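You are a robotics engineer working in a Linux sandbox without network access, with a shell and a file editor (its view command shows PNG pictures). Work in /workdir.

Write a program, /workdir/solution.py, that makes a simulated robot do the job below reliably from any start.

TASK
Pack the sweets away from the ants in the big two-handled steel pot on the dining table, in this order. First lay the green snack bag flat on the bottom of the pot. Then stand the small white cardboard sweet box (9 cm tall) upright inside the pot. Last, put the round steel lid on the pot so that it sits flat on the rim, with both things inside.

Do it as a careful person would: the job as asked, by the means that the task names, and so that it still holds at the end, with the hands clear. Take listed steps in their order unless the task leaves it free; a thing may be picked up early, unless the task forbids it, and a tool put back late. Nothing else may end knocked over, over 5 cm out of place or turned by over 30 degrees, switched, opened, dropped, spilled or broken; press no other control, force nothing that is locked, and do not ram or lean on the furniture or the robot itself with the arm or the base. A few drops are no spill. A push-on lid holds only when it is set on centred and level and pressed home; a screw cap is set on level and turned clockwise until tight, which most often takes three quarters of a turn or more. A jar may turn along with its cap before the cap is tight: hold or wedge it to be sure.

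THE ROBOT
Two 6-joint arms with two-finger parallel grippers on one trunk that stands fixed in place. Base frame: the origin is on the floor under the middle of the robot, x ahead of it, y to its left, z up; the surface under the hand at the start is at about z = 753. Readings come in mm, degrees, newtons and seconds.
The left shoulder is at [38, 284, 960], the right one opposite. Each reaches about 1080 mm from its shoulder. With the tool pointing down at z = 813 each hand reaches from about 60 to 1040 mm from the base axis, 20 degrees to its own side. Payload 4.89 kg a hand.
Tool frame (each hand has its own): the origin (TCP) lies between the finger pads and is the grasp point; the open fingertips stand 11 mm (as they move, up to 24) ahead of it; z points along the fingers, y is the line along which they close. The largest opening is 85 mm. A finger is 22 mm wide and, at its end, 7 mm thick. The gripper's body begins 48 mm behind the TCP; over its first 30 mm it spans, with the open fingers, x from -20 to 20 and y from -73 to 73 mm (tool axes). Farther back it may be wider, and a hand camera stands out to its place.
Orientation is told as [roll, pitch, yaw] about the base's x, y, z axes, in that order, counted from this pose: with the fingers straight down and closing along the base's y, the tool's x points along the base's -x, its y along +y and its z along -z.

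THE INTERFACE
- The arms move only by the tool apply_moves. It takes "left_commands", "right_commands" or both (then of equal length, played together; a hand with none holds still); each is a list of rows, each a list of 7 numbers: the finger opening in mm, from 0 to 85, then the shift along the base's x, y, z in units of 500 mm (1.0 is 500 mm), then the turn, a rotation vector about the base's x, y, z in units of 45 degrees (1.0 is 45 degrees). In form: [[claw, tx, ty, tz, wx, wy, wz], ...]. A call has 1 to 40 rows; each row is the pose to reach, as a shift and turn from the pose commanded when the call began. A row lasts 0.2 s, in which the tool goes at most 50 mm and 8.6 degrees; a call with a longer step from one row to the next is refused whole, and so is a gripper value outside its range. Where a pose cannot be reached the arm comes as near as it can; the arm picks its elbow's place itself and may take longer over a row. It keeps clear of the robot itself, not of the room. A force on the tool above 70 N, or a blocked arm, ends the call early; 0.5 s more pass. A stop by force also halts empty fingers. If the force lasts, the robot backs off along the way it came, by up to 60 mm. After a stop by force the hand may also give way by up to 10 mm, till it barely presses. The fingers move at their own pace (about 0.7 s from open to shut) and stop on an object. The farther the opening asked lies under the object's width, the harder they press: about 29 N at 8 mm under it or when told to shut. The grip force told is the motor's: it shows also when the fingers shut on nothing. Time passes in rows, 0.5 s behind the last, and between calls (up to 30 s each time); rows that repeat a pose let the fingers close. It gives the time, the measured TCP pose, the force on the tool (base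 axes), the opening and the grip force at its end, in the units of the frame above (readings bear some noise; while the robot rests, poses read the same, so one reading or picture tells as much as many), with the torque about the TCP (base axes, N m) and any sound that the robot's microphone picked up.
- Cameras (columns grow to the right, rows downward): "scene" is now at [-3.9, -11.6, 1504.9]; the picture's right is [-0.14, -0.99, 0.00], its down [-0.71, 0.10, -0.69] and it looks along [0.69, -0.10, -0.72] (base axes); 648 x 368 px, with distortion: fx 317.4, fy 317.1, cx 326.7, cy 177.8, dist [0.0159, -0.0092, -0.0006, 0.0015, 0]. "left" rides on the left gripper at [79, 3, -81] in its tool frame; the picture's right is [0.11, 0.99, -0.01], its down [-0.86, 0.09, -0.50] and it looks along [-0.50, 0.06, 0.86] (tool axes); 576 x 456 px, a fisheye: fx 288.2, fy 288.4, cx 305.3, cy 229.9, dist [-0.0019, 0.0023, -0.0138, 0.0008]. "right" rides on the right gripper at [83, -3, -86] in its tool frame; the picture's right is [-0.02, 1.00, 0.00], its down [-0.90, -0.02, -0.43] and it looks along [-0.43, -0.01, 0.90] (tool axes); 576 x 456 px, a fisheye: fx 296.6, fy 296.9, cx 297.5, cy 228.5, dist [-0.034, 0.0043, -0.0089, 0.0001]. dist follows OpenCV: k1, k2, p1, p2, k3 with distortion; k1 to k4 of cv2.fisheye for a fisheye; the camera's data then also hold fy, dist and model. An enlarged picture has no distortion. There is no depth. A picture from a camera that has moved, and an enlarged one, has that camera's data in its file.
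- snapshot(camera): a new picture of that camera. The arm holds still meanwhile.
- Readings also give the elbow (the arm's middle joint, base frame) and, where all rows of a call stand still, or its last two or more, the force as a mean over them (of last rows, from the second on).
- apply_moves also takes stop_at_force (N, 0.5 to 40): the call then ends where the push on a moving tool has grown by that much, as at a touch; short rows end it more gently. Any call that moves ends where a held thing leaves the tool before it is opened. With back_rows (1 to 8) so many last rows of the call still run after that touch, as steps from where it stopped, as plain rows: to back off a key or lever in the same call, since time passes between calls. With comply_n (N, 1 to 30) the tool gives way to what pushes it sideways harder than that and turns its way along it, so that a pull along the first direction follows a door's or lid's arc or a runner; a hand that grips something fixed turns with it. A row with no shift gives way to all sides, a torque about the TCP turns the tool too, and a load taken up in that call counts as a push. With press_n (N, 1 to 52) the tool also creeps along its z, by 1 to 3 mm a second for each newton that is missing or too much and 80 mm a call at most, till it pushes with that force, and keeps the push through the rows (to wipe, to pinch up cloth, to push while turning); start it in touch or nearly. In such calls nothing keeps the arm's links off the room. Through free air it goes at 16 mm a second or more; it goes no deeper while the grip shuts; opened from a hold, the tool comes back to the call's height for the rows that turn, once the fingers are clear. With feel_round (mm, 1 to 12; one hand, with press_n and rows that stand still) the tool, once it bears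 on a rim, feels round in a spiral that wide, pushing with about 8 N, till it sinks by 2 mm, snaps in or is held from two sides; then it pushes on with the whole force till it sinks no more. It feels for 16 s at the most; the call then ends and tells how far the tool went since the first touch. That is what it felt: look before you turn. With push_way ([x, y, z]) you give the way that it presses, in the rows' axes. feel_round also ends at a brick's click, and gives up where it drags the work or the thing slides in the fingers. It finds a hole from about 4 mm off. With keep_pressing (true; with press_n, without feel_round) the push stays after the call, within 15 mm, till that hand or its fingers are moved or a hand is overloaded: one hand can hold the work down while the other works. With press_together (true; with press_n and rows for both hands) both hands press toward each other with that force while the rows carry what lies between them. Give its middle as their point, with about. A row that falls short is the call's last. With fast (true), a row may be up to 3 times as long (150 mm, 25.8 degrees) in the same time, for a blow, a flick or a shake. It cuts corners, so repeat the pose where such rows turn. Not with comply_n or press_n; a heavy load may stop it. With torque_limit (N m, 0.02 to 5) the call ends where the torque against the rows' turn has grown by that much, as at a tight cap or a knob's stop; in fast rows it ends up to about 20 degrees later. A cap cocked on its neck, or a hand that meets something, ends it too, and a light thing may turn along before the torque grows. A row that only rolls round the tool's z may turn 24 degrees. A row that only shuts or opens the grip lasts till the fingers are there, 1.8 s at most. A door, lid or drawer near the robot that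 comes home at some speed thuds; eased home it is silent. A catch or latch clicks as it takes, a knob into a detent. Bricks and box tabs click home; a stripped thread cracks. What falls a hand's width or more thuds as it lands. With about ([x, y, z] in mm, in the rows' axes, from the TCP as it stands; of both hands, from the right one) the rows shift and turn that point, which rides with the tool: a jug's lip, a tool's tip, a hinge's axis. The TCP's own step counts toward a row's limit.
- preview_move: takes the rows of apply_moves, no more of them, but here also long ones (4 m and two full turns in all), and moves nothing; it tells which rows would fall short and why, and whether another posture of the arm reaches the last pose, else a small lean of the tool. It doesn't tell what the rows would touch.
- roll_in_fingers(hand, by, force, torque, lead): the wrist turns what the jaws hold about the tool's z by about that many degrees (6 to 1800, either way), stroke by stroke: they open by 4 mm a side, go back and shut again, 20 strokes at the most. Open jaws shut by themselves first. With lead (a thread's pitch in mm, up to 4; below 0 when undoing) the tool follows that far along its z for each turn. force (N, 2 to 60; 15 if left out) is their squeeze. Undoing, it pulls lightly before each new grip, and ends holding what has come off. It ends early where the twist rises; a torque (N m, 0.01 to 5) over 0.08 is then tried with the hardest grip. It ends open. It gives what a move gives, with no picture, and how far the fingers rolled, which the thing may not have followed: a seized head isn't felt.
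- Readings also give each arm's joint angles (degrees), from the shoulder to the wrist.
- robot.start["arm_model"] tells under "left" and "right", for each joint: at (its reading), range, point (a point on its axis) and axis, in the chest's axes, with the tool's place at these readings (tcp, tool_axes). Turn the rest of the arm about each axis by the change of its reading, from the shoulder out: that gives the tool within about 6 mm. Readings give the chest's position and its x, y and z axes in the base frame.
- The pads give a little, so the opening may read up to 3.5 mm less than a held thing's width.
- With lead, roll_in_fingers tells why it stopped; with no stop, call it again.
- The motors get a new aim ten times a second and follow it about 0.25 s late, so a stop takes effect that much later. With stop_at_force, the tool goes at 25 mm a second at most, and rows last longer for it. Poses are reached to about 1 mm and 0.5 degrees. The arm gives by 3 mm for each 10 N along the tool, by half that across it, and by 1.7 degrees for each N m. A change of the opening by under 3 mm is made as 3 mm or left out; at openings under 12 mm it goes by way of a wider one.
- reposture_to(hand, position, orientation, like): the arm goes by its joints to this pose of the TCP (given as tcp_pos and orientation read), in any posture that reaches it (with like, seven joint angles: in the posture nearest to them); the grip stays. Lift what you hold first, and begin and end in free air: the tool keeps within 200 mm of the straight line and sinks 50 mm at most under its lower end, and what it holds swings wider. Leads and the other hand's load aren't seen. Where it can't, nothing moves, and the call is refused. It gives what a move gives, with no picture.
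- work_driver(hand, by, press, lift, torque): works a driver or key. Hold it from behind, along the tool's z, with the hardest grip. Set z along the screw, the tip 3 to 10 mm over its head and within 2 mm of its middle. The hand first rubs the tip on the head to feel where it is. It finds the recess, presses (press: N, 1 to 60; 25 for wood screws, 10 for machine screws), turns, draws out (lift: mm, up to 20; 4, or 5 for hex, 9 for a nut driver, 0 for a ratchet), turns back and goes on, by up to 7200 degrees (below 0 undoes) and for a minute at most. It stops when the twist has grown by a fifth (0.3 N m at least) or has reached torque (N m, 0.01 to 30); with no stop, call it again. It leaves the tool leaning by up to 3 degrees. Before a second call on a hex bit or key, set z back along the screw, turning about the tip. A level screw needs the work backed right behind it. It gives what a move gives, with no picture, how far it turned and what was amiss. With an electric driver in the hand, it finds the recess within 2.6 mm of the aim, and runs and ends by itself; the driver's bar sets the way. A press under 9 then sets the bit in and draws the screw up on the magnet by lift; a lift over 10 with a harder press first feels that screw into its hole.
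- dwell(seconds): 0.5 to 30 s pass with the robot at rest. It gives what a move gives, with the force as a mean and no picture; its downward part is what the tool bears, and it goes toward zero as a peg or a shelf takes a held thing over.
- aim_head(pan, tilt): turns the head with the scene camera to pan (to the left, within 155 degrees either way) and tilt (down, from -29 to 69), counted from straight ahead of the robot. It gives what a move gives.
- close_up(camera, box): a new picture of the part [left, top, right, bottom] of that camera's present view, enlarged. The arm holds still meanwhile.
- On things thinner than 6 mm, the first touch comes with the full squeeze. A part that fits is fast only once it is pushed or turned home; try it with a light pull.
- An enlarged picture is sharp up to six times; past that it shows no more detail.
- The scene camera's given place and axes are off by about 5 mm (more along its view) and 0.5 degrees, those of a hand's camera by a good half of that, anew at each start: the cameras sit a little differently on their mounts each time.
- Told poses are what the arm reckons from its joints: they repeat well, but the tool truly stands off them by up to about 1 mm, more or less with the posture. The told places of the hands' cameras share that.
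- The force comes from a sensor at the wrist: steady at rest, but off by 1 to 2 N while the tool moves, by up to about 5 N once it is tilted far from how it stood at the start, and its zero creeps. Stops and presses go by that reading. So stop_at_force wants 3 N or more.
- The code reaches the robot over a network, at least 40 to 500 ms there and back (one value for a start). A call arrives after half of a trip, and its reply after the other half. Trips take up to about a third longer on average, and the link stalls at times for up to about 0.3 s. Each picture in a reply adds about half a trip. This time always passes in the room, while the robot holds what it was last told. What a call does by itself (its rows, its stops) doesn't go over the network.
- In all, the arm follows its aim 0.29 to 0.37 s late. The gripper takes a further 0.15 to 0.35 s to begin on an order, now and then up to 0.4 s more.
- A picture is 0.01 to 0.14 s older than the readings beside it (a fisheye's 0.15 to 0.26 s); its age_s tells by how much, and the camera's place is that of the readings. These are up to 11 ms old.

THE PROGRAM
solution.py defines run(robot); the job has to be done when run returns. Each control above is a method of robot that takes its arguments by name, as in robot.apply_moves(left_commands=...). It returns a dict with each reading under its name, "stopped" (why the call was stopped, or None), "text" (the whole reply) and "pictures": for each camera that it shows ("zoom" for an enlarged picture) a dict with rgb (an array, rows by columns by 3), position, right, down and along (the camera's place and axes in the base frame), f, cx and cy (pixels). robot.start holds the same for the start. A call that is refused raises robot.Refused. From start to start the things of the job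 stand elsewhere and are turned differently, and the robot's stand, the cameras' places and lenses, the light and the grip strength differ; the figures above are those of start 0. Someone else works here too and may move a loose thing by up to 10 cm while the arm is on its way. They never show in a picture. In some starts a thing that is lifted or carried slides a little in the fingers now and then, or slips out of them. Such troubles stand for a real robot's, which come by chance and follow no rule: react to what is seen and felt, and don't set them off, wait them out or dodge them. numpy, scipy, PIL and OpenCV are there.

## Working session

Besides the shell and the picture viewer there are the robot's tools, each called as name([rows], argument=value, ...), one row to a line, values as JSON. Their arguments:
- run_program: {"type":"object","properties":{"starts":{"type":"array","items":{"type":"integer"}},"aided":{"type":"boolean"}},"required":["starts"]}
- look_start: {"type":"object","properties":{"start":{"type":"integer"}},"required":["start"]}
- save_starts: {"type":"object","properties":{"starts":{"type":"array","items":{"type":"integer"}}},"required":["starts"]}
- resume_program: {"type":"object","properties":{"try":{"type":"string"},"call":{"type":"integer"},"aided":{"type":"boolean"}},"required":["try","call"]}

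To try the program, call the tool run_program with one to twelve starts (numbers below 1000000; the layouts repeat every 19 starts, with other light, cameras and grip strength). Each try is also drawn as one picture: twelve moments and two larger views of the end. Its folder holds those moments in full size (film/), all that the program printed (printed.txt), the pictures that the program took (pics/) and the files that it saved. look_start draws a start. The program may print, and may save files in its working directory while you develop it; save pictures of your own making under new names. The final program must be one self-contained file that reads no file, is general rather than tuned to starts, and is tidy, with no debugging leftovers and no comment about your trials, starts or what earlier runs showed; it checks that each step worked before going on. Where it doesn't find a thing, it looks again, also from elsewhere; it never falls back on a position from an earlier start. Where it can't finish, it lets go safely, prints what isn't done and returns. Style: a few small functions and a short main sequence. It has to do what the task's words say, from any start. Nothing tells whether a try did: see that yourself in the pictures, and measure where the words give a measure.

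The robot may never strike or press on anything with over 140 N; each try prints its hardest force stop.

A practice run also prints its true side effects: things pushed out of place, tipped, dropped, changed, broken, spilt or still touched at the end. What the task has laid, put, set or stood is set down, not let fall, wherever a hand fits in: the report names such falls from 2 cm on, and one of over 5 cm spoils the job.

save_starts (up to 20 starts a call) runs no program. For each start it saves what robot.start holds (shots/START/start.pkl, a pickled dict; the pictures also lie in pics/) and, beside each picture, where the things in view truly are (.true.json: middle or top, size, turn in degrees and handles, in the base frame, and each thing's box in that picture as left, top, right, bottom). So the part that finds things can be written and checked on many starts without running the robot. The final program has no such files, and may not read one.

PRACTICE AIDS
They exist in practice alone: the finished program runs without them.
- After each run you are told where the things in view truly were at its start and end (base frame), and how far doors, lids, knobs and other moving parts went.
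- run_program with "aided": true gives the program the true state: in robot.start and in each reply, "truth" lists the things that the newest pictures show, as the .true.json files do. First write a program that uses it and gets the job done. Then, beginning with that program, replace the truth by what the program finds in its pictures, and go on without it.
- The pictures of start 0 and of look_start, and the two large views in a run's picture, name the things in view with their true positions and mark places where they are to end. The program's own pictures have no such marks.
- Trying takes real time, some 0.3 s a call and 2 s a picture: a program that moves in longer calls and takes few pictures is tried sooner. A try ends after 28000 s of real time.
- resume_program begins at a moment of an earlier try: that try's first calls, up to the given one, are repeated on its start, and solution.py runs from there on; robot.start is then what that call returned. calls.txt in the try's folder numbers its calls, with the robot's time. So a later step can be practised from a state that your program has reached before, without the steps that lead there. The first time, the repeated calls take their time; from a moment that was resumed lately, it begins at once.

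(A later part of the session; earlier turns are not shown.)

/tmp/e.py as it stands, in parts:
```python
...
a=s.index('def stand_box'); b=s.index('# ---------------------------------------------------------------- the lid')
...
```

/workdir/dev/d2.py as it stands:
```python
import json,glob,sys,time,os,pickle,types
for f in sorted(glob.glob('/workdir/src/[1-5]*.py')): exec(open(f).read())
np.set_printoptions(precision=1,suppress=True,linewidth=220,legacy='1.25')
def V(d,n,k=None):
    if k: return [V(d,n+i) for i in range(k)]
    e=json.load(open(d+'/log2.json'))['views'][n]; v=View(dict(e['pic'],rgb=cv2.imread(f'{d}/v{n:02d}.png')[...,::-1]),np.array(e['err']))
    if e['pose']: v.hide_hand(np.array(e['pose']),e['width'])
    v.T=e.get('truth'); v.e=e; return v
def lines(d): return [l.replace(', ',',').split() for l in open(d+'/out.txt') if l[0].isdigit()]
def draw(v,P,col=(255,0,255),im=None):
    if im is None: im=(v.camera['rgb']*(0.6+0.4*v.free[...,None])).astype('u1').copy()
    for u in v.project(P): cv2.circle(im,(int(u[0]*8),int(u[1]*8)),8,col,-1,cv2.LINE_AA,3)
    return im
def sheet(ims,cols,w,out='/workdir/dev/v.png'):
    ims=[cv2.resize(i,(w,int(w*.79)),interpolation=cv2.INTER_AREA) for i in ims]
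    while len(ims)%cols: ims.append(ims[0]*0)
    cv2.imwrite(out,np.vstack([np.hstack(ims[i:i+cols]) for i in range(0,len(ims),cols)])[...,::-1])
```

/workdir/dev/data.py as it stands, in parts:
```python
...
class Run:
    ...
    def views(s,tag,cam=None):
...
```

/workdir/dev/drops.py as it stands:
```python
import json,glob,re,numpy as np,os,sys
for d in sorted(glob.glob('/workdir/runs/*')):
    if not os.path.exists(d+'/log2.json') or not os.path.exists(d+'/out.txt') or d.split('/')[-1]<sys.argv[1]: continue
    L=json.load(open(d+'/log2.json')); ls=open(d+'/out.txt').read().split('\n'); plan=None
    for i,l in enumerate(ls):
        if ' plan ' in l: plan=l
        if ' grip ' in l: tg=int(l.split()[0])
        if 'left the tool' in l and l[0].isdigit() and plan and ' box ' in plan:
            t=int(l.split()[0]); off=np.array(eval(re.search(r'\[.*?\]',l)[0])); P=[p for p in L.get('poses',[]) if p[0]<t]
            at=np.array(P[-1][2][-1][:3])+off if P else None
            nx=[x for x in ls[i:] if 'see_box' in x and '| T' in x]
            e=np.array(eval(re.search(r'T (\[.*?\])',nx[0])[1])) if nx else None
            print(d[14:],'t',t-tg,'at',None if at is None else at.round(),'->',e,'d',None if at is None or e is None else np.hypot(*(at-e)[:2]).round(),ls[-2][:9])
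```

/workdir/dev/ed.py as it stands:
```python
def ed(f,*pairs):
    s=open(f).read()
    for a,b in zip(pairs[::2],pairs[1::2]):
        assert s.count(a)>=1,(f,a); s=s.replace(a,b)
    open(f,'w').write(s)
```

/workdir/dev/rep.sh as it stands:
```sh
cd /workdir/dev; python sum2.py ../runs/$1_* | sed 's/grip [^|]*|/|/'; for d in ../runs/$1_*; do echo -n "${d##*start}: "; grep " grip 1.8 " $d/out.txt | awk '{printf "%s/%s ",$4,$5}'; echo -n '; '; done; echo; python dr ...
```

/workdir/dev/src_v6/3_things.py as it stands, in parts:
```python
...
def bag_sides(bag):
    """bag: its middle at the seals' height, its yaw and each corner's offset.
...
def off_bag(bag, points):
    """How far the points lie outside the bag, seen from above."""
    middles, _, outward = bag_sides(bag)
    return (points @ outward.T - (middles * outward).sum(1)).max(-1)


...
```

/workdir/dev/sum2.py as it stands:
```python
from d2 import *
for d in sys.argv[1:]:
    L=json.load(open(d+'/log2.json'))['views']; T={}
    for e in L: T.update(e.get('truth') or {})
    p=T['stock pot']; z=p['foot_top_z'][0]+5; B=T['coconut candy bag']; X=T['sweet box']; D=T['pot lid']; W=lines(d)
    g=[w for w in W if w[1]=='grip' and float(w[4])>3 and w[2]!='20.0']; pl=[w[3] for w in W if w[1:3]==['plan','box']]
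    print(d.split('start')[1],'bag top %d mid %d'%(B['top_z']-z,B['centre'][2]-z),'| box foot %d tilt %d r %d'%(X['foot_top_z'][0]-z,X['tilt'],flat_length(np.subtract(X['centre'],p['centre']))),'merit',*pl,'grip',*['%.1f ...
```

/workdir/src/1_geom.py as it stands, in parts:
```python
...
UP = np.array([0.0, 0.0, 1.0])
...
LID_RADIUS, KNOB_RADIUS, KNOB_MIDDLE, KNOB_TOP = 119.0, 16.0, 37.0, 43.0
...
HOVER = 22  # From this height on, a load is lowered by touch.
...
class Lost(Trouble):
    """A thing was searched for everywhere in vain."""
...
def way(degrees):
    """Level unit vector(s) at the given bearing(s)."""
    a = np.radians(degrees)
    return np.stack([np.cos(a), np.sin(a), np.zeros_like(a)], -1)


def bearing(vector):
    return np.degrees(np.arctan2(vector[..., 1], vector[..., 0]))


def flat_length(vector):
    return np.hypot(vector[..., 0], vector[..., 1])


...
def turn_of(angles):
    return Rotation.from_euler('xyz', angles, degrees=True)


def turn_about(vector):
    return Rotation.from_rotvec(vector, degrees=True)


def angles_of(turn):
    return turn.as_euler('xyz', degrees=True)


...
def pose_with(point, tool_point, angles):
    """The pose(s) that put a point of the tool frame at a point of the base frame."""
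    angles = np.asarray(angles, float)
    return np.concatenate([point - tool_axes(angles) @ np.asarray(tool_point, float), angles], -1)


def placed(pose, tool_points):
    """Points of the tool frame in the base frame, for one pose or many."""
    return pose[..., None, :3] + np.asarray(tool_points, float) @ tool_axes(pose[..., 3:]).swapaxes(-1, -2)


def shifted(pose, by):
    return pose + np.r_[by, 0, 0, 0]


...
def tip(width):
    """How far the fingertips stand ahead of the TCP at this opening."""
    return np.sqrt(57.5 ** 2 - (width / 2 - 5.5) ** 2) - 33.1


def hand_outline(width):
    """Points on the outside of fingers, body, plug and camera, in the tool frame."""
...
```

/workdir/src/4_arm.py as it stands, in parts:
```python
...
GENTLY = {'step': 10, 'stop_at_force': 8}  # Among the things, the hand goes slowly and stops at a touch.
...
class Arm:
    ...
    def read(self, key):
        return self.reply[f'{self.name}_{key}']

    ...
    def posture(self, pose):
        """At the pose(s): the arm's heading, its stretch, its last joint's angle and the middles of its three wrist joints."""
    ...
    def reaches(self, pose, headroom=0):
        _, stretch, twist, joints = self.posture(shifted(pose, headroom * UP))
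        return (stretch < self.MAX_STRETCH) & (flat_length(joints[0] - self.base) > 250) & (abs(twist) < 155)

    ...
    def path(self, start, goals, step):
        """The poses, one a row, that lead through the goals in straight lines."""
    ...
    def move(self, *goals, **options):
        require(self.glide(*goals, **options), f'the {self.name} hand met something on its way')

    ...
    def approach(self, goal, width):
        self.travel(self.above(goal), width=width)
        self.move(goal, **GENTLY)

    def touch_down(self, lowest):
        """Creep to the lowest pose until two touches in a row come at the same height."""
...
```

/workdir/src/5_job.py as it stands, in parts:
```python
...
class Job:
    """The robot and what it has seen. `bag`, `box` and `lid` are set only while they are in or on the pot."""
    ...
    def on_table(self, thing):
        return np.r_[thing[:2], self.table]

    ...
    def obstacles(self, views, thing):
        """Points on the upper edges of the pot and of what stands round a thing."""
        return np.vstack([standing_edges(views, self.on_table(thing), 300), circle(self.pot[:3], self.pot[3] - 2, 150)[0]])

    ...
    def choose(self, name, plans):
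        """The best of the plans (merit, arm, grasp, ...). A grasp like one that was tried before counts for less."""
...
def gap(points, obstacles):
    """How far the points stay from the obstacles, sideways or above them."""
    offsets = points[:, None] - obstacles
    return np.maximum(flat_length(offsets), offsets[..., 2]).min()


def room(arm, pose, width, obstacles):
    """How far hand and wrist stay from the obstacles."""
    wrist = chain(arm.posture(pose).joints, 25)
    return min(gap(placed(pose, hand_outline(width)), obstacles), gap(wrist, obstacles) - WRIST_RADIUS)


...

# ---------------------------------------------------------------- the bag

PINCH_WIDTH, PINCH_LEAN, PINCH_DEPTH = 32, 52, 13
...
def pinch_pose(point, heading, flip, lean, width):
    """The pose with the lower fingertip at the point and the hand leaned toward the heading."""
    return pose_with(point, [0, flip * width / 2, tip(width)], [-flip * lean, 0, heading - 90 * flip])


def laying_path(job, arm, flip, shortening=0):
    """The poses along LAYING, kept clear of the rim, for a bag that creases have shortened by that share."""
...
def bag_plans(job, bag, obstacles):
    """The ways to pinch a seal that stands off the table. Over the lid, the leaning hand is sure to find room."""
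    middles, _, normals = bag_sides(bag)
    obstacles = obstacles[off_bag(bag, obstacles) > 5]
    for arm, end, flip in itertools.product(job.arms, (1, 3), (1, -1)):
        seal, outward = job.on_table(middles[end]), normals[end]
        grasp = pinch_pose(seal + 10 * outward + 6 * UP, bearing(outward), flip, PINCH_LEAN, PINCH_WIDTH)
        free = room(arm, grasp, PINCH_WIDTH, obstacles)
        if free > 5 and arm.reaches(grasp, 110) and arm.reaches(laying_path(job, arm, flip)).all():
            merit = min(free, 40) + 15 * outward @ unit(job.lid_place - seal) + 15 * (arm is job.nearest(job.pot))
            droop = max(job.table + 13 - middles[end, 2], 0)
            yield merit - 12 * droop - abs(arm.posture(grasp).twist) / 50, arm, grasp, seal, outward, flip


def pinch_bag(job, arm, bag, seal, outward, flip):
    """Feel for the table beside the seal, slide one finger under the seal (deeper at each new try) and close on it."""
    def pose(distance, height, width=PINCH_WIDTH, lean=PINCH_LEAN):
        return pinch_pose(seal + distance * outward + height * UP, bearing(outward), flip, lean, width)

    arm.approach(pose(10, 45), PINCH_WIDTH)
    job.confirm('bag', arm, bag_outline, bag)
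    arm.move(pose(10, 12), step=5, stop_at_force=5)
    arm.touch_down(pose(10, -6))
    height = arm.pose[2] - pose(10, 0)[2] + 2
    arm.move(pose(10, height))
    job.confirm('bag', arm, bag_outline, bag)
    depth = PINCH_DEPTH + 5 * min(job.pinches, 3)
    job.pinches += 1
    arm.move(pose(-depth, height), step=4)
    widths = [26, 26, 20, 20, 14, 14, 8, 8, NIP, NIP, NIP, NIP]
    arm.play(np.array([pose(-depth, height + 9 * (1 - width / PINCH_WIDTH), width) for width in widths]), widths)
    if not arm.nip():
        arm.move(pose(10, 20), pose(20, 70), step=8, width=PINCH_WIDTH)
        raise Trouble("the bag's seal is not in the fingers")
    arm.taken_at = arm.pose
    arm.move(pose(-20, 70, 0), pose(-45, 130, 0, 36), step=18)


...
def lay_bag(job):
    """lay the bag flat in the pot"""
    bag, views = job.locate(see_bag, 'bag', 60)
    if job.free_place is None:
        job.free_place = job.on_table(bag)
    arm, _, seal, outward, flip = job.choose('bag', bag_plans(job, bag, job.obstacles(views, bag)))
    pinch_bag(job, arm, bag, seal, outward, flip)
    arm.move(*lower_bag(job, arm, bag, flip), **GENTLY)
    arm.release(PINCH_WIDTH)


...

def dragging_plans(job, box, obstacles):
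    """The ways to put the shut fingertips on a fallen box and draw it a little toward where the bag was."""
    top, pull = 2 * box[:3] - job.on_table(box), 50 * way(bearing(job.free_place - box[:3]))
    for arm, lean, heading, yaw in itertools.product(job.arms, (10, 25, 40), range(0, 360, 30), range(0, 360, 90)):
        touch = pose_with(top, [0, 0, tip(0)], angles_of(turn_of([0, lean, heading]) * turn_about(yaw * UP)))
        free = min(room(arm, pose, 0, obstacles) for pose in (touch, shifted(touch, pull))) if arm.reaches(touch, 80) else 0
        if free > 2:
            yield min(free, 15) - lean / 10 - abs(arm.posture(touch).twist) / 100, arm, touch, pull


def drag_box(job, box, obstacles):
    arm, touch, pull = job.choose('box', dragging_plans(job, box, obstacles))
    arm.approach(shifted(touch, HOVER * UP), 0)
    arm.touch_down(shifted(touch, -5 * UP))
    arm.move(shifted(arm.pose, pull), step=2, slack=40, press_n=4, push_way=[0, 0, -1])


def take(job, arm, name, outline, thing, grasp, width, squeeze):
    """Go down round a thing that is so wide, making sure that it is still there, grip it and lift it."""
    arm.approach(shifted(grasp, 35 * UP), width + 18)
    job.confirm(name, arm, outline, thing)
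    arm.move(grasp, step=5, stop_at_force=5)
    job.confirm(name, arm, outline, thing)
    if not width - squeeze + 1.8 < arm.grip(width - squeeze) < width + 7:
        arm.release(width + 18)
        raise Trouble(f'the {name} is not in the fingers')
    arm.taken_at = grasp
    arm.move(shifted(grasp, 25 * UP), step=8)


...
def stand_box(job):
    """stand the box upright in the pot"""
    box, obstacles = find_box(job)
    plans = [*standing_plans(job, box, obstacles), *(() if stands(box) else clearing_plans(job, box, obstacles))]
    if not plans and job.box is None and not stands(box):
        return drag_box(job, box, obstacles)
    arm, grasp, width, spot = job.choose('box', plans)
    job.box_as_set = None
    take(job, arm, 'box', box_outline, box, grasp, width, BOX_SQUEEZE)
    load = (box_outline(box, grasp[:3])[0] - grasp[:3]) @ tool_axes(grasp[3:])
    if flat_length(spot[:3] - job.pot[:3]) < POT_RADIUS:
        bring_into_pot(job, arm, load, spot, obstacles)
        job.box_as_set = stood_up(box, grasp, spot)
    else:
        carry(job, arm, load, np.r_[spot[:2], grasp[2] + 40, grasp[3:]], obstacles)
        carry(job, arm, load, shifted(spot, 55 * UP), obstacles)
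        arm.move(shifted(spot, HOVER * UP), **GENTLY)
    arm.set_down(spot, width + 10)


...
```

```bash
cd /workdir && bash dev/rep.sh 057 | head -9; grep -h "pot now" runs/057_*/out.txt | tr '\n' ' '; echo; F='plan \|STOP\|Trouble\|see_bag.*+4.*| T\|heard\|FORCED'; grep "$F" runs/057_start242/out.txt | sed 's/\] m.*| T/] | T/' | cut -c1-210 | sed -n 5,36p; grep "$F" runs/057_start241/out.txt | sed -n 5,7p | cut -c1-210; grep -B6 "met some" runs/057_start237/out.txt | cut -c1-170
```

```text
235 bag top 28 mid 14 | box foot 0 tilt 0 r 75 merit 14.9 13.3 -25.3 0.6 15.5 | lid off 2.0 dz 97 tilt 0 minconf 0.7
236 bag top 39 mid 17 | box foot 0 tilt 0 r 70 merit 16.8 -0.4 -0.3 17.1 | lid off 0.0 dz 97 tilt 0 minconf 0.85
237 bag top 57 mid 22 | box foot 0 tilt 0 r 66 merit 15.4 0.5 0.5 16.5 | lid off 1.0 dz 96 tilt 0 minconf 0.79
238 bag top 62 mid 28 | box foot 0 tilt 0 r 69 merit 13.7 -16.3 0.5 15.1 | lid off 2.0 dz 97 tilt 0 minconf 0.83
239 bag top 28 mid 14 | box foot 0 tilt 0 r 80 merit 13.6 | lid off 1.0 dz 96 tilt 0 minconf 0.83
240 bag top 28 mid 14 | box foot 0 tilt 0 r 71 merit 6.0 | lid off 1.0 dz 96 tilt 0 minconf 0.77
241 bag top 23 mid 9 | box foot -5 tilt 0 r 478 merit | lid off 271.1 dz -54 tilt 0 minconf 0.94
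242 bag top 54 mid 23 | box foot -5 tilt 0 r 360 merit 14.0 -8.0 -0.2 0.6 | lid off 317.9 dz -53 tilt 0 minconf 0.73
235: 1.2/1.8 ; 236: 2.0/0.0 1.7/0.0 1.7/1.1 ; 237: 1.2/1.6 ; 238: 1.9/0.1 1.6/0.0 1.3/0.3 1.9/0.1 1.3/0.8 ; 239: 2.0/0.1 2.0/0.0 1.5/0.9 ; 240: 1.6/0.3 2.0/0.1 2.0/0.1 1.6/0.1 1.2/1.2 ; 241: 2.2/0.0 2.5/0.0 1.1/0.6 ; 242: 1.9/0.1 1.9/0.1 1.6/0.1 1.3/0.8 1.3/0.0 2.6/0.0 1.9/0.1 0.6/0.0 1.3/1.0 ; 
126 pot now [806.1, -57.5, 906.3, 118.0] 138 pot now [863.6, -36.4, 893.8, 118.4] 151 pot now [901.3, 76.6, 910.3, 117.6] 143 pot now [873.3, 7.7, 891.1, 117.1] 135 pot now [815.5, -151.3, 906.7, 117.2] 183 pot now [802.9, 55.2, 893.8, 118.0] 671 pot now [814.9, 142.2, 902.9, 117.6] 
Trouble: forced drop.
199 see_bag v22+4 [523.6, 46.1, 769.2, 93.2, -0.3, 2.7, -5.7, -0.1, 1.4, 0.9, 0.0, -1.0, 1.1, 0.3, -3.1, -4.1] | T [524.0, 45.0, 765.0] top 26 z [17, 18, 14, 14]
199 plan bag 15.5 left [528, -40, 786, -52, 0, -177] [527, -22, 753] [0, -1, 0] 1
223 STOP left left [0.5, -0.2, 16.8] [1.5, -1.3, 2.0] 
Trouble: the left hand met something on its way.
262 see_bag v31+4 [523.7, 46.1, 769.2, 93.3, -0.3, 2.7, -5.7, 0.2, 0.9, 1.4, -0.0, -0.8, 0.8, 0.1, -2.9, -2.9] | T [524.0, 45.0, 765.0] top 26 z [17, 18, 14, 14]
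262 plan bag 37.6 left [529, -40, 786, -52, 0, -177] [528, -22, 753] [0, -1, 0] 1
286 STOP left left [1.0, -0.3, 12.3] [1.3, -0.6, 1.8] 
Trouble: the left hand met something on its way.
326 see_bag v40+4 [523.7, 46.0, 769.2, 93.4, 0.2, 2.6, -4.9, -0.2, 1.1, 0.2, -0.1, -1.0, 0.4, 0.2, -2.8, -3.0] | T [524.0, 45.0, 765.0] top 26 z [17, 18, 14, 14]
326 plan bag 37.6 left [529, -41, 786, 52, 0, 3] [528, -22, 753] [0, -1, 0] -1
348 STOP left left [0.1, -0.3, 13.0] [1.4, -0.7, 0.9] 
Trouble: the left hand met something on its way.
385 see_bag v49+4 [523.8, 46.0, 769.2, 93.4, -0.1, 2.9, -5.2, 0.0, 0.6, 0.6, 0.0, -0.4, 1.2, 0.1, -3.1, -3.2] | T [524.0, 45.0, 765.0] top 26 z [17, 18, 14, 14]
385 plan bag 37.6 left [529, -40, 786, 52, 0, 3] [528, -22, 753] [0, -1, 0] -1
407 STOP left left [0.7, 0.0, 6.1] [1.6, -1.1, 1.5] 
Trouble: the left hand met something on its way.
443 see_bag v58+4 [523.7, 46.1, 769.2, 93.6, -0.0, 3.2, -5.2, 0.4, 0.4, 0.9, -0.3, -0.6, 0.6, -0.0, -3.0, -3.6] | T [524.0, 45.0, 765.0] top 26 z [17, 18, 14, 14]
443 plan bag 37.6 left [529, -40, 786, -52, 0, -177] [528, -22, 753] [0, -1, 0] 1
468 STOP left left [-0.0, 0.1, -0.1] [1.3, -0.9, 1.2] 
Trouble: the left hand met something on its way.
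509 see_bag v67+4 [523.6, 46.2, 769.2, 93.5, -0.0, 2.6, -4.9, 0.1, 1.0, 0.7, -0.1, -0.9, 0.9, 0.0, -2.6, -2.5] | T [524.0, 45.0, 765.0] top 26 z [17, 18, 14, 14]
509 plan bag 16.4 left [529, -40, 786, -52, 0, -177] [528, -22, 753] [0, -1, 0] 1
535 STOP left left [0.5, -0.1, 18.1] [2.0, -0.8, 2.5] 
537 STOP left left [0.4, -0.5, 18.0] [1.9, -1.0, 1.8] 
Trouble: the bag's seal is not in the fingers.
602 see_bag v77+4 [522.2, 59.4, 769.2, 92.7, -0.4, 2.4, -4.0, -0.1, 1.6, 0.6, 0.2, -1.2, 0.6, 0.3, -2.7, -2.5] | T [522.0, 59.0, 765.0] top 26 z [17, 18, 14, 14]
602 plan bag 37.6 left [526, -27, 786, 52, 0, 3] [525, -8, 753] [0, -1, 0] -1
628 STOP left left [0.1, -0.4, 9.5] [1.8, -0.5, 3.8] 
630 STOP left left [0.1, -0.4, 9.5] [2.1, -0.4, 2.9] 
740 plan box 14.0 left [548, -187, 842, 0, 24, 172] 49 [745, 127, 848, 0, 24, 12]
770 STOP left left [-46.9, -135.3, 12.9] [-0.2, 0.5, 0.0] stopped in row 16 (left hand): the held thing left the tool; the commanded pose is now the measured one
Trouble: forced drop.
158 see_bag v22+4 [586.5, -142.7, 758.1, 91.9, -0.2, 2.2, -4.1, -0.3, 1.9, -0.0, 0.5, -1.6, 2.9, -0.0, -2.5, -2.2] m2.11 0.89 | T [587.0, -143.0, 755.0] top 27 z [15, 18, 18, 14]
Trouble: no hand can get at the bag and bring it to the pot.
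286 see_box v38+4 None m0.43 0.18 0.23 m0.46 0.28 0.44 m0.49 0.17 0.27 | T [717.0, -40.0, 774.0] yaw -44.0 tilt 90
295 see_box v42+1 [711.7, -24.3, 774.5, 315.8, 46.4, 27.8, 83.5, 90.0, -0.0] m1.11 0.67 0.47 m1.15 0.97 0.77 m1.21 0.56 0.64 
310 see_box v43+4 [715.7, -39.0, 774.0, 316.1, 46.9, 28.1, 84.4, 91.1, 0.6] m0.49 0.49 0.2 m1.31 0.98 0.36 m0.59 0.44 0.18 | T [717.0, -40.0, 774.0] yaw -44.0 tilt 90
310 plan box 0.5 right [687, -69, 784, -1, 46, -134] 47 [564, -83, 844, 0, -45, -8]
336 unmoved box_outline v47 True 0.98 [1.9, 1.3] F [0.0, 0.1]
340 STOP right left [1.0, 2.8, 30.0] [2.4, 0.1, -0.3] 
Trouble: the right hand met something on its way.Exception ignored on flushing sys.stdout:
BrokenPipeError: [Errno 32] Broken pipe
```

```bash
cd /workdir/dev && cat > t13.py <<'E'
from d2 import *
st=pickle.load(open('../shots/0/start.pkl','rb')); R=types.SimpleNamespace(start=st)
ims=[]
for d,k in [a.split(':') for a in sys.argv[1:]]:
    d='../runs/'+d; L=lines(d); pot=[eval(w[3]) for w in L if w[1]=='see_pot' and w[2].endswith('+3')][0]; lid=[eval(w[2]) for w in L if w[1]=='cal'][0]
    w=[w for w in L if w[1]=='see_bag' and w[2].endswith('+4')][int(k)]; views=V(d,int(w[2][1:-2]),4); bag=np.array(eval(w[3]))
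    job=Job(R); job.pot=np.array(pot); job.table=pot[2]-150; job.lid_place=np.array(lid[:3]); job.free_place=job.on_table([eval(w[3]) for w in L if w[1]=='see_bag' and w[2].endswith('+4')][0])
    O=job.obstacles(views,bag); O2=O[off_bag(bag,O)>5]; m,_,nn=bag_sides(bag)
    for arm,end,flip in itertools.product(job.arms,(1,3),(1,-1)):
        g=pinch_pose(job.on_table(m[end])+10*nn[end]+6*UP,bearing(nn[end]),flip,PINCH_LEAN,PINCH_WIDTH)
        print(d[-3:],arm.name,end,flip,round(bearing(nn[end])),'hand',round(gap(placed(g,hand_outline(32)),O2)),'all',round(room(arm,g,32,O2)),arm.reaches(g,110),arm.reaches(laying_path(job,arm,flip)).all(),round(float(arm.posture(g).twist)),arm.posture(g).joints.round().tolist())
    ims.append(draw(views[0],O)); ims.append(draw(V(d,int(w[2][1:-2])-4),O))
sheet(ims,4,400)
E
python t13.py 057_start241:1 057_start242:1
```

```text
241 left 1 1 -88 hand 8 all -7 False True -116 [[597.0, -420.0, 924.0], [551.0, -366.0, 995.0], [654.0, -279.0, 995.0]]
241 left 1 -1 -88 hand 8 all -7 False True 64 [[597.0, -420.0, 924.0], [551.0, -366.0, 995.0], [654.0, -279.0, 995.0]]
241 left 3 1 92 hand 0 all 0 True True 28 [[577.0, 134.0, 924.0], [488.0, 160.0, 887.0], [524.0, 289.0, 887.0]]
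241 left 3 -1 92 hand 0 all 0 True True -152 [[577.0, 134.0, 924.0], [488.0, 160.0, 887.0], [524.0, 289.0, 887.0]]
241 right 1 1 -88 hand 8 all -7 True True -154 [[597.0, -420.0, 924.0], [506.0, -396.0, 958.0], [473.0, -526.0, 958.0]]
241 right 1 -1 -88 hand 8 all -7 True True 26 [[597.0, -420.0, 924.0], [506.0, -396.0, 958.0], [473.0, -526.0, 958.0]]
241 right 3 1 92 hand 0 all 0 True True -48 [[577.0, 134.0, 924.0], [512.0, 86.0, 983.0], [593.0, -21.0, 983.0]]
241 right 3 -1 92 hand 0 all 0 True True 132 [[577.0, 134.0, 924.0], [512.0, 86.0, 983.0], [593.0, -21.0, 983.0]]
242 left 1 1 -87 hand 18 all 18 True True -120 [[539.0, -231.0, 935.0], [487.0, -180.0, 1003.0], [580.0, -84.0, 1003.0]]
242 left 1 -1 -87 hand 3 all 3 True True 60 [[539.0, -231.0, 935.0], [487.0, -180.0, 1003.0], [580.0, -84.0, 1003.0]]
242 left 3 1 93 hand 1 all 1 True True -2 [[507.0, 323.0, 935.0], [408.0, 315.0, 938.0], [396.0, 448.0, 938.0]]
242 left 3 -1 93 hand 1 all 1 False True 178 [[507.0, 323.0, 935.0], [408.0, 315.0, 938.0], [396.0, 448.0, 938.0]]
242 right 1 1 -87 hand 18 all 18 False True 175 [[539.0, -231.0, 935.0], [440.0, -242.0, 928.0], [455.0, -375.0, 928.0]]
242 right 1 -1 -87 hand 3 all 3 True True -5 [[539.0, -231.0, 935.0], [440.0, -242.0, 928.0], [455.0, -375.0, 928.0]]
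242 right 3 1 93 hand 1 all 1 True True -60 [[507.0, 323.0, 935.0], [460.0, 267.0, 1003.0], [563.0, 181.0, 1003.0]]
242 right 3 -1 93 hand 1 all 1 True True 120 [[507.0, 323.0, 935.0], [460.0, 267.0, 1003.0], [563.0, 181.0, 1003.0]]
```

View /workdir/dev/v.png

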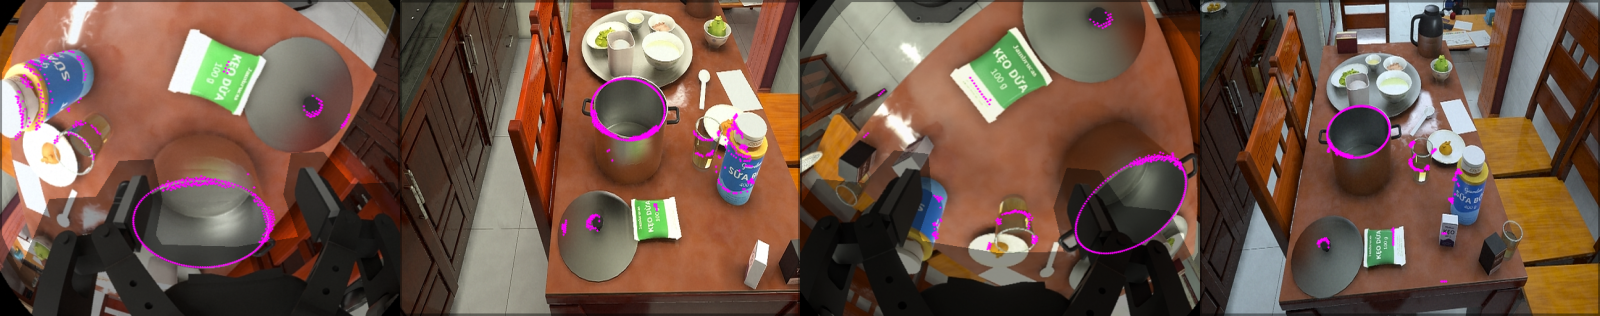

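```bash
cd /workdir && python - <<'E'
import sys; sys.path.insert(0,'dev')
from ed import ed
s=open('src/5_job.py').read()
a=s.index("def dragging_plans"); b=s.index("def take(job")
s=s[:a]+s[b:]
open('src/5_job.py','w').write(s)
ed('src/5_job.py','''# ---------------------------------------------------------------- the bag
''','''def dragging_plans(job, top, obstacles):
    pull = job.free_place - job.on_table(top)
    pull *= 50 / max(flat_length(pull), 50)
    for arm, lean, heading, yaw in itertools.product(job.arms, (10, 25, 40), range(0, 360, 30), range(0, 360, 90)):
        touch = pose_with(top, [0, 0, tip(0)], angles_of(turn_of([0, lean, heading]) * turn_about(yaw * UP)))
        free = min(room(arm, pose, 0, obstacles) for pose in (touch, shifted(touch, pull))) if arm.reaches(touch, 80) else 0
        if free > 2:
            yield min(free, 15) - lean / 10 - abs(arm.posture(touch).twist) / 100, arm, touch, pull


def drag(job, name, top, obstacles):
    """Put the shut fingertips on top of a thing that cannot be gripped where it lies, and draw it toward the free place."""
    arm, touch, pull = job.choose(name, dragging_plans(job, top, obstacles))
    arm.approach(shifted(touch, HOVER * UP), 0)
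    arm.touch_down(shifted(touch, -20 * UP))
    arm.move(shifted(arm.pose, pull), step=2, slack=40, press_n=4, push_way=[0, 0, -1])


# ---------------------------------------------------------------- the bag
''','''    obstacles = obstacles[off_bag(bag, obstacles) > 5]
    for arm, end''','''    for arm, end''','''    arm, _, seal, outward, flip = job.choose('bag', bag_plans(job, bag, job.obstacles(views, bag)))
''','''    obstacles = job.obstacles(views, bag)
    obstacles = obstacles[off_bag(bag, obstacles) > 5]
    plans = list(bag_plans(job, bag, obstacles))
    if not plans or off_bag(bag, job.lid_place) < LID_RADIUS + 25:
        return drag(job, 'bag', bag[:3] + 10 * UP, obstacles)
    arm, _, seal, outward, flip = job.choose('bag', plans)
''',"return drag_box(job, box, obstacles)","return drag(job, 'box', 2 * box[:3] - job.on_table(box), obstacles)")
E
cat > dev/x_resume2.py <<'E'

_lay=lay_bag
def lay_bag(job):
    """lay"""
    if job.free_place is None: job.free_place=job.lid_place+[-45,-250,0]; job.pinches=1
    _lay(job)
def stand_box(job):
    """box"""
    raise Lost('enough')
E
sh dev/mk.sh dev/trace.py dev/x_resume2.py; for s in 241 242; do grep -B1 "forced" runs/057_start$s/out.txt | head -1;  awk '$2>115 && $2<185 && $4=="close_up"' runs/057_start$s/calls.txt; done
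```

```text
1161 solution.py
128 grip 26.1 26.3 0.0
54 132.3 s close_up
70 164.8 s close_up
164 grip 26.3 26.2 0.0
59 169.2 s close_up
```

resume_program(try="057_start241", call=54, aided=true)

```text
start 241: the program ran to its end; ended at 1696 s after 561 calls; force stops 0; side effects: none; picture: runs/058_start241/film.png
truly, at the start (base frame, mm): coconut candy bag middle [497.0, -225.0, 755.0]; sweet box middle [453.0, -391.0, 785.0], turned 154.0 degrees; pot lid middle [557.0, 28.0, 762.0], turned 105.0 degrees; stock pot middle [809.0, -72.0, 816.0], turned 84.0 degrees; vitamin tub middle [684.0, -399.0, 919.0], turned 99.0 degrees; milk powder tin middle [685.0, -404.0, 820.0], turned 99.0 degrees; tea box middle [463.0, -503.0, 783.0], turned 94.0 degrees
truly, at the end (base frame, mm): coconut candy bag middle [512.0, -264.0, 754.0]; sweet box middle [453.0, -391.0, 785.0], turned 154.0 degrees; pot lid middle [557.0, 28.0, 762.0], turned 105.0 degrees; stock pot middle [809.0, -72.0, 816.0], turned 84.0 degrees; vitamin tub middle [684.0, -399.0, 919.0], turned 99.0 degrees; tea box middle [463.0, -503.0, 783.0], turned 94.0 degrees; small glass middle [490.0, -570.0, 783.0], turned 80.0 degrees
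Trouble: nothing was felt under the hand.
Trouble: nothing was felt under the hand.
Trouble: nothing was felt under the hand.
Trouble: nothing was felt under the hand.
Trouble: nothing was felt under the hand.
Trouble: nothing was felt under the hand.
Trouble: nothing was felt under the hand.
Trouble: nothing was felt under the hand.
Trouble: nothing was felt under the hand.
Trouble: nothing was felt under the hand.
Trouble: the bag's seal is not in the fingers.
Trouble: the bag is no longer where it was.
Trouble: the bag's seal is not in the fingers.
Trouble: the bag is no longer where it was.
Trouble: the bag's seal is not in the fingers.
Trouble: the bag's seal is not in the fingers.
Trouble: the bag's seal is not in the fingers.
Trouble: the bag is no longer where it was.
Trouble: the bag is no longer where it was.
Not done: lay; box; put the lid flat on the pot's rim
```

resume_program(try="057_start242", call=59, aided=true)

```text
start 242: the program ran to its end; ended at 737 s after 187 calls; force stops 0; side effects: none; picture: runs/059_start242/film.png
truly, at the start (base frame, mm): coconut candy bag middle [493.0, -21.0, 765.0]; sweet box middle [548.0, -168.0, 796.0], turned -97.0 degrees; pot lid middle [511.0, 235.0, 773.0], turned 101.0 degrees; stock pot middle [815.0, 142.0, 826.0], turned 95.0 degrees; vitamin tub middle [648.0, -241.0, 931.0], turned 92.0 degrees; milk powder tin middle [648.0, -245.0, 831.0], turned 92.0 degrees; tea box middle [483.0, -298.0, 793.0], turned 118.0 degrees
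truly, at the end (base frame, mm): coconut candy bag middle [822.0, 129.0, 773.0]; stock pot top [815.0, 142.0, 756.0], turned 95.0 degrees; sweet box middle [548.0, -168.0, 796.0], turned -97.0 degrees; pot lid middle [511.0, 235.0, 773.0], turned 101.0 degrees; stock pot middle [815.0, 142.0, 826.0], turned 95.0 degrees; vitamin tub middle [648.0, -241.0, 931.0], turned 92.0 degrees; small glass middle [517.0, -361.0, 794.0], turned 63.0 degrees; tea box middle [483.0, -298.0, 793.0], turned 118.0 degrees
Trouble: the bag is no longer where it was.
Trouble: the bag's seal is not in the fingers.
Trouble: enough.
Not done: box; put the lid flat on the pot's rim
```

```bash
cd /workdir; F='plan \|STOP\|Trouble\|see_bag.*+[34] \[.*| T\|heard'; for d in runs/058_* runs/059_*; do grep "$F" $d/out.txt | sed 's/\(see_bag v[0-9]*+[34]\).*| T/\1 T/' | cut -c1-130; echo; done
```

```text
207 see_bag v12+4 T [587.0, -143.0, 755.0] top 26 z [14, 17, 17, 13]
214 plan bag 14.0 left [589, -139, 792, -10, 0, -30] [-34, -36, 0]
243 STOP left left [1.0, 0.3, 3.8] [-0.6, 0.1, 3.0] 
245 STOP left left [0.0, -0.2, 3.3] [-0.4, -0.2, 3.3] 
283 see_bag v20+4 T [554.0, -179.0, 754.0] top 28 z [0, 1, 7, 7]
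283 plan bag 13.9 right [553, -172, 792, 10, 0, 0] [-30, -40, 0]
313 STOP right left [-0.3, -0.9, 2.7] [0.5, 0.5, 2.5] 
Trouble: nothing was felt under the hand.
345 see_bag v28+4 T [552.0, -182.0, 755.0] top 32 z [0, 9, 9, 0]
352 plan bag 13.9 left [556, -169, 792, 0, 10, -30] [-30, -40, 0]
Trouble: nothing was felt under the hand.
412 see_bag v36+4 T [550.0, -183.0, 755.0] top 33 z [9, 14, 10, 0]
419 plan bag 13.9 left [548, -163, 792, 0, -10, -30] [-29, -41, 0]
Trouble: nothing was felt under the hand.
479 see_bag v44+4 T [550.0, -182.0, 755.0] top 33 z [0, 9, 13, 12]
479 plan bag 13.9 right [555, -170, 792, 0, 10, 0] [-30, -40, 0]
Trouble: nothing was felt under the hand.
539 see_bag v52+4 T [550.0, -185.0, 755.0] top 33 z [0, 9, 14, 10]
539 plan bag 13.9 right [547, -167, 792, -10, 0, 30] [-30, -40, 0]
Trouble: nothing was felt under the hand.
599 see_bag v60+4 T [549.0, -185.0, 755.0] top 33 z [0, 9, 13, 10]
607 plan bag 13.9 left [547, -168, 792, 10, 0, -30] [-27, -42, 0]
Trouble: nothing was felt under the hand.
667 see_bag v68+4 T [547.0, -184.0, 755.0] top 33 z [0, 8, 12, 12]
667 plan bag 13.9 right [543, -171, 792, 0, -10, 0] [-28, -41, 0]
Trouble: nothing was felt under the hand.
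727 see_bag v76+4 T [547.0, -187.0, 755.0] top 33 z [0, 9, 13, 10]
727 plan bag 13.9 right [550, -167, 792, 0, 10, 30] [-28, -42, 0]
Trouble: nothing was felt under the hand.
788 see_bag v84+4 T [546.0, -185.0, 755.0] top 33 z [0, 9, 13, 10]
795 plan bag 13.9 left [543, -166, 792, 10, 0, -60] [-26, -43, 0]
Trouble: nothing was felt under the hand.
855 see_bag v92+4 T [546.0, -185.0, 755.0] top 33 z [1, 8, 12, 14]
855 plan bag 13.9 right [545, -166, 792, -10, 0, 0] [-27, -42, 0]
Trouble: nothing was felt under the hand.
915 see_bag v100+4 T [545.0, -187.0, 755.0] top 33 z [0, 9, 13, 11]
922 plan bag 13.9 left [548, -185, 792, 0, 10, -60] [-32, -38, 0]
951 STOP left left [0.6, -0.3, 4.2] [-0.1, -0.5, 2.8] 
953 STOP left left [0.1, -0.3, 3.3] [0.2, -0.5, 3.8] 
991 see_bag v108+4 T [512.0, -225.0, 755.0] top 31 z [1, 8, 8, 6]
991 plan bag 65.6 right [505, -141, 775, 52, 0, 182] [506, -159, 742] [0, 1, 0] -1
1017 STOP right left [-0.2, -0.0, 10.2] [0.4, 1.5, -2.1] 
1019 STOP right left [-0.0, 0.7, 9.9] [0.1, 1.2, -1.0] 
Trouble: the bag's seal is not in the fingers.
1099 see_bag v118+4 T [514.0, -233.0, 755.0] top 31 z [1, 8, 8, 6]
1099 plan bag 68.4 right [507, -149, 775, -52, 0, 3] [508, -167, 742] [0, 1, 0] 1
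Trouble: the bag is no longer where it was.
1147 see_bag v127+4 T [514.0, -233.0, 755.0] top 31 z [1, 8, 8, 6]
1147 plan bag 68.5 right [507, -148, 775, -52, 0, 2] [508, -167, 742] [0, 1, 0] 1
1170 STOP right left [0.1, 0.4, 9.9] [0.0, 1.3, -0.5] 
1171 STOP right left [0.1, 0.3, 10.2] [0.0, 2.3, -1.5] 
Trouble: the bag's seal is not in the fingers.
1248 see_bag v137+4 T [514.0, -244.0, 754.0] top 31 z [1, 8, 8, 6]
1248 plan bag 68.3 right [507, -158, 775, 52, 0, 187] [509, -176, 742] [0, 1, 0] -1
1275 STOP right left [0.2, 0.2, 10.0] [0.3, 1.6, -1.7] 
1277 STOP right left [0.1, 0.6, 9.6] [0.4, 2.3, -0.5] 
Trouble: the bag is no longer where it was.
1314 see_bag v147+4 T [514.0, -244.0, 754.0] top 31 z [1, 8, 8, 6]
1314 plan bag 66.5 right [506, -150, 775, 52, 0, 184] [508, -169, 742] [0, 1, 0] -1
1341 STOP right left [0.4, 0.7, 9.7] [-0.1, 1.1, -1.0] 
1342 STOP right left [0.4, 0.5, 10.0] [-0.2, 2.1, -1.2] 
Trouble: the bag's seal is not in the fingers.
1419 see_bag v157+4 T [514.0, -250.0, 754.0] top 31 z [1, 8, 7, 6]
1419 plan bag 68.3 right [504, -156, 775, -52, 0, 6] [506, -175, 742] [0, 1, 0] 1
1442 STOP right left [0.5, -0.2, 10.0] [-0.2, 1.5, -1.7] 
1443 STOP right left [0.4, 0.1, 9.8] [-0.4, 1.0, -0.3] 
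Trouble: the bag's seal is not in the fingers.
1490 see_bag v167+4 T [514.0, -255.0, 754.0] top 31 z [1, 8, 7, 6]
1490 plan bag 68.1 right [502, -160, 775, -52, 0, 7] [504, -178, 742] [0, 1, 0] 1
1513 STOP right left [0.8, -0.0, 10.2] [-0.3, 1.0, -1.1] 
1515 STOP right left [0.7, 0.8, 9.0] [0.0, 1.1, -1.0] 
Trouble: the bag's seal is not in the fingers.
1600 see_bag v177+4 T [512.0, -264.0, 754.0] top 31 z [1, 8, 7, 7]
1600 plan bag 67.8 right [498, -171, 775, 52, 0, 189] [501, -189, 742] [0, 1, 0] -1
Trouble: the bag is no longer where it was.
1655 see_bag v186+4 T [512.0, -264.0, 754.0] top 31 z [1, 8, 7, 7]
1655 plan bag 68.3 right [525, -342, 775, 52, 0, 8] [522, -324, 742] [0, -1, 0] -1
Trouble: the bag is no longer where it was.

259 see_bag v12+4 T [524.0, 45.0, 765.0] top 26 z [17, 18, 14, 14]
259 plan bag 14.0 left [522, 42, 803, 10, 0, -30] [-34, -37, 0]
290 STOP left left [0.4, 0.1, 3.9] [0.4, 0.3, 3.4] 
292 STOP left left [-0.5, -0.2, 2.9] [0.7, 0.2, 4.1] 
335 see_bag v20+4 T [491.0, 9.0, 764.0] top 28 z [0, 6, 8, 0]
335 plan bag 55.4 left [487, 91, 786, -52, 0, 1] [488, 72, 753] [0, 1, 0] 1
Trouble: the bag is no longer where it was.
390 see_bag v29+4 T [491.0, 9.0, 764.0] top 28 z [0, 6, 8, 0]
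390 plan bag 57.7 left [487, 91, 786, -52, 0, 1] [488, 73, 753] [0, 1, 0] 1
415 STOP left left [0.1, 0.4, 9.4] [-1.0, 1.1, 1.4] 
417 STOP left left [0.0, 0.8, 9.1] [-1.1, 1.3, 1.4] 
505 see_bag v42+4 T [547.0, -14.0, 764.0] top 28 z [0, 0, 6, 5]
514 plan bag 64.9 left [535, 85, 786, -52, 0, 7] [538, 66, 753] [0, 1, 0] 1
536 STOP left left [-0.0, -0.2, 9.8] [-0.5, 1.7, 0.9] 
538 STOP left left [-0.0, -0.0, 9.6] [-0.7, 1.7, 1.2] 
Trouble: the bag's seal is not in the fingers.
626 see_bag v52+4 T [538.0, -3.0, 764.0] top 29 z [0, 6, 5, 0]
633 plan bag 69.8 right [538, 84, 786, 52, 0, 182] [539, 66, 753] [0, 1, 0] -1
660 STOP right left [-0.3, -0.3, 9.8] [-2.9, -3.8, 3.5] 
662 STOP right left [0.1, 0.1, 9.8] [-2.5, -3.5, 3.0] 
731 see_bag v62+3 T [822.0, 129.0, 773.0] top 41 z [16, 17, 4, 6]
Trouble: enough.
```

```bash
cd /workdir && python - <<'E'
import sys; sys.path.insert(0,'dev')
from ed import ed
s=open('src/5_job.py').read()
a=s.index("def dragging_plans"); b=s.index("# ---------------------------------------------------------------- the bag")
s=s[:a]+'''def touching_plans(job, point, shift, obstacles):
    for arm, lean, heading, yaw in itertools.product(job.arms, (10, 25, 40), range(0, 360, 30), range(0, 360, 90)):
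        pose = pose_with(point, [0, 0, tip(0)], angles_of(turn_of([0, lean, heading]) * turn_about(yaw * UP)))
        free = min(room(arm, end, 0, obstacles) for end in (pose, shifted(pose, shift))) if arm.reaches(pose, 80) else 0
        if free > 2:
            yield min(free, 15) - lean / 10 - abs(arm.posture(pose).twist) / 100, arm, pose


def touch(job, name, point, shift, obstacles):
    """Put shut fingertips on a point, with room to shift a thing that cannot be gripped where it lies. Returns the arm."""
    arm, pose = job.choose(name, touching_plans(job, point, shift, obstacles))
    arm.approach(shifted(pose, HOVER * UP), 0)
    arm.touch_down(shifted(pose, -6 * UP))
    return arm


'''+s[b:]
open('src/5_job.py','w').write(s)
ed('src/5_job.py',"return drag(job, 'bag', bag[:3] + 10 * UP, obstacles)","return push_bag(job, bag, obstacles)",
"return drag(job, 'box', 2 * box[:3] - job.on_table(box), obstacles)","return drag_box(job, box, obstacles)",
'''def pinch_bag(''','''def push_bag(job, bag, obstacles):
    """Push the bag by one of its sides toward where it first lay."""
    middles, _, normals = bag_sides(bag)
    side = (normals @ (bag[:3] - job.free_place)).argmax()
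    shift = -65 * normals[side]
    arm = touch(job, 'bag', job.on_table(middles[side]) + 20 * normals[side], shift, obstacles)
    arm.move(shifted(arm.pose, 2 * UP), shifted(arm.pose, shift + 2 * UP), **GENTLY)


def pinch_bag(''','''def take(job''','''def drag_box(job, box, obstacles):
    """Draw a fallen box toward where the bag was, with the fingertips on its upper face."""
    shift = 50 * way(bearing(job.free_place - box[:3]))
    arm = touch(job, 'box', 2 * box[:3] - job.on_table(box), shift, obstacles)
    arm.move(shifted(arm.pose, shift), step=2, slack=40, press_n=4, push_way=[0, 0, -1])


def take(job''')
E
echo "ROUNDS=6" >> dev/x_resume2.py; sh dev/mk.sh dev/trace.py dev/x_resume2.py
```

```text
1176 solution.py
```

resume_program(try="057_start241", call=54, aided=true)

```text
start 241: the program ran to its end; ended at 627 s after 178 calls; force stops 0; side effects: none; picture: runs/060_start241/film.png
truly, at the start (base frame, mm): coconut candy bag middle [497.0, -225.0, 755.0]; sweet box middle [453.0, -391.0, 785.0], turned 154.0 degrees; pot lid middle [557.0, 28.0, 762.0], turned 105.0 degrees; stock pot middle [809.0, -72.0, 816.0], turned 84.0 degrees; vitamin tub middle [684.0, -399.0, 919.0], turned 99.0 degrees; milk powder tin middle [685.0, -404.0, 820.0], turned 99.0 degrees; tea box middle [463.0, -503.0, 783.0], turned 94.0 degrees
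truly, at the end (base frame, mm): coconut candy bag middle [819.0, -72.0, 762.0]; sweet box middle [453.0, -391.0, 785.0], turned 154.0 degrees; pot lid middle [557.0, 28.0, 762.0], turned 105.0 degrees; stock pot middle [809.0, -72.0, 816.0], turned 84.0 degrees; vitamin tub middle [684.0, -399.0, 919.0], turned 99.0 degrees; tea box middle [463.0, -503.0, 783.0], turned 94.0 degrees; small glass middle [490.0, -570.0, 783.0], turned 80.0 degrees
Trouble: the bag's seal is not in the fingers.
Not done: box; put the lid flat on the pot's rim
```

resume_program(try="057_start242", call=59, aided=true)

```text
start 242: the program ran to its end; ended at 684 s after 185 calls; force stops 0; side effects: snack bag on the floor; picture: runs/061_start242/film.png
truly, at the start (base frame, mm): coconut candy bag middle [493.0, -21.0, 765.0]; sweet box middle [548.0, -168.0, 796.0], turned -97.0 degrees; pot lid middle [511.0, 235.0, 773.0], turned 101.0 degrees; stock pot middle [815.0, 142.0, 826.0], turned 95.0 degrees; vitamin tub middle [648.0, -241.0, 931.0], turned 92.0 degrees; milk powder tin middle [648.0, -245.0, 831.0], turned 92.0 degrees; tea box middle [483.0, -298.0, 793.0], turned 118.0 degrees
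truly, at the end (base frame, mm): coconut candy bag middle [375.0, 568.0, 19.0]; stock pot top [815.0, 142.0, 756.0], turned 95.0 degrees; sweet box middle [548.0, -168.0, 796.0], turned -97.0 degrees; pot lid middle [511.0, 235.0, 773.0], turned 101.0 degrees; stock pot middle [815.0, 142.0, 826.0], turned 95.0 degrees; vitamin tub middle [648.0, -241.0, 931.0], turned 92.0 degrees; small glass middle [517.0, -361.0, 794.0], turned 63.0 degrees; tea box middle [483.0, -298.0, 793.0], turned 118.0 degrees
Trouble: the bag's seal is not in the fingers.
Trouble: the load slipped out of the fingers.
Trouble: the bag was not found.
Not done: lay; box; put the lid flat on the pot's rim
```

```bash
cd /workdir; F='plan \|STOP\|Trouble\|see_bag.*+[34] \[.*| T\|heard'; for d in runs/060_* runs/061_*; do grep "$F" $d/out.txt | sed 's/\(see_bag v[0-9]*+[34]\).*| T/\1 T/' | cut -c1-130; echo; done
```

```text
207 see_bag v12+4 T [587.0, -143.0, 755.0] top 27 z [15, 18, 18, 14]
215 plan bag 12.5 left [655, -135, 764, 0, -25, -30]
239 STOP left left [-0.2, 0.2, 9.3] [0.4, -1.3, 0.7] 
241 STOP left left [0.3, 0.1, 9.3] [0.5, -1.9, 1.1] 
276 see_bag v20+4 T [534.0, -144.0, 755.0] top 27 z [15, 18, 18, 14]
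284 plan bag 14.0 left [534, -51, 766, -10, 0, -30]
305 STOP left left [0.4, 0.2, 15.6] [-0.1, -0.3, 0.7] 
306 STOP left left [0.3, 0.2, 15.6] [0.1, -0.3, 0.2] 
342 see_bag v28+4 T [533.0, -180.0, 755.0] top 27 z [18, 19, 14, 15]
342 plan bag 13.9 right [540, -89, 766, 0, 10, 30]
365 STOP right left [0.3, -0.1, 11.6] [-0.1, 0.8, 0.7] 
367 STOP right left [0.4, 0.0, 11.6] [-0.4, 0.5, 1.1] 
402 see_bag v36+4 T [526.0, -219.0, 755.0] top 27 z [18, 18, 14, 15]
402 plan bag 61.5 right [539, -132, 775, 52, 0, 172] [536, -151, 742] [0, 1, 0] -1
428 STOP right left [-0.1, 0.1, 10.0] [0.3, 1.3, 0.1] 
430 STOP right left [-0.1, 0.5, 9.7] [0.2, 1.1, 0.0] 
Trouble: the bag's seal is not in the fingers.
525 see_bag v46+4 T [523.0, -237.0, 755.0] top 26 z [18, 18, 14, 15]
525 plan bag 67.4 right [530, -150, 775, 52, 0, 175] [528, -169, 742] [0, 1, 0] -1
551 STOP right left [-0.2, -0.1, 10.4] [0.6, 1.1, -1.1] 
553 STOP right left [-0.2, 0.2, 10.1] [0.2, 1.0, -0.1] 
622 see_bag v56+3 T [819.0, -72.0, 762.0] top 37 z [22, 23, 26, 30]

259 see_bag v12+4 T [524.0, 45.0, 765.0] top 26 z [17, 18, 14, 14]
268 plan bag 14.0 right [604, 52, 776, 0, 10, 30]
292 STOP right left [0.1, 0.0, 6.7] [0.4, 0.1, 0.0] 
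294 STOP right left [0.1, 0.0, 6.7] [0.5, -0.1, 0.3] 
334 see_bag v20+4 T [474.0, 35.0, 765.0] top 26 z [14, 17, 18, 14]
334 plan bag 14.0 left [454, 118, 776, 10, 0, -30]
360 STOP left left [-0.1, 0.2, 5.4] [0.2, -0.2, 0.7] 
362 STOP left left [-0.1, 0.2, 5.3] [0.2, -0.3, 0.7] 
408 see_bag v28+4 T [490.0, -22.0, 765.0] top 26 z [14, 18, 18, 14]
416 plan bag 68.1 left [471, 63, 785, -52, 0, 13] [475, 45, 752] [0, 1, 0] 1
439 STOP left left [0.2, 0.5, 9.9] [0.2, 2.4, -0.3] 
441 STOP left left [0.1, 0.5, 9.9] [0.0, 2.3, -0.1] 
Trouble: the bag's seal is not in the fingers.
499 see_bag v38+4 T [495.0, -39.0, 765.0] top 26 z [15, 17, 18, 13]
506 plan bag 58.1 left [469, 44, 785, 52, 0, 198] [475, 26, 752] [0, 1, 0] -1
532 STOP left left [0.3, 0.1, 10.2] [0.0, 2.8, -0.2] 
534 STOP left left [0.2, 0.3, 10.1] [0.2, 1.4, 0.9] 
544 STOP left left [-0.0, -0.3, 0.6] [-0.4, 2.2, -0.9] stopped in row 12 (left hand): the held thing left the tool; the commanded 
Trouble: the load slipped out of the fingers.
Trouble: the bag was not found.
```

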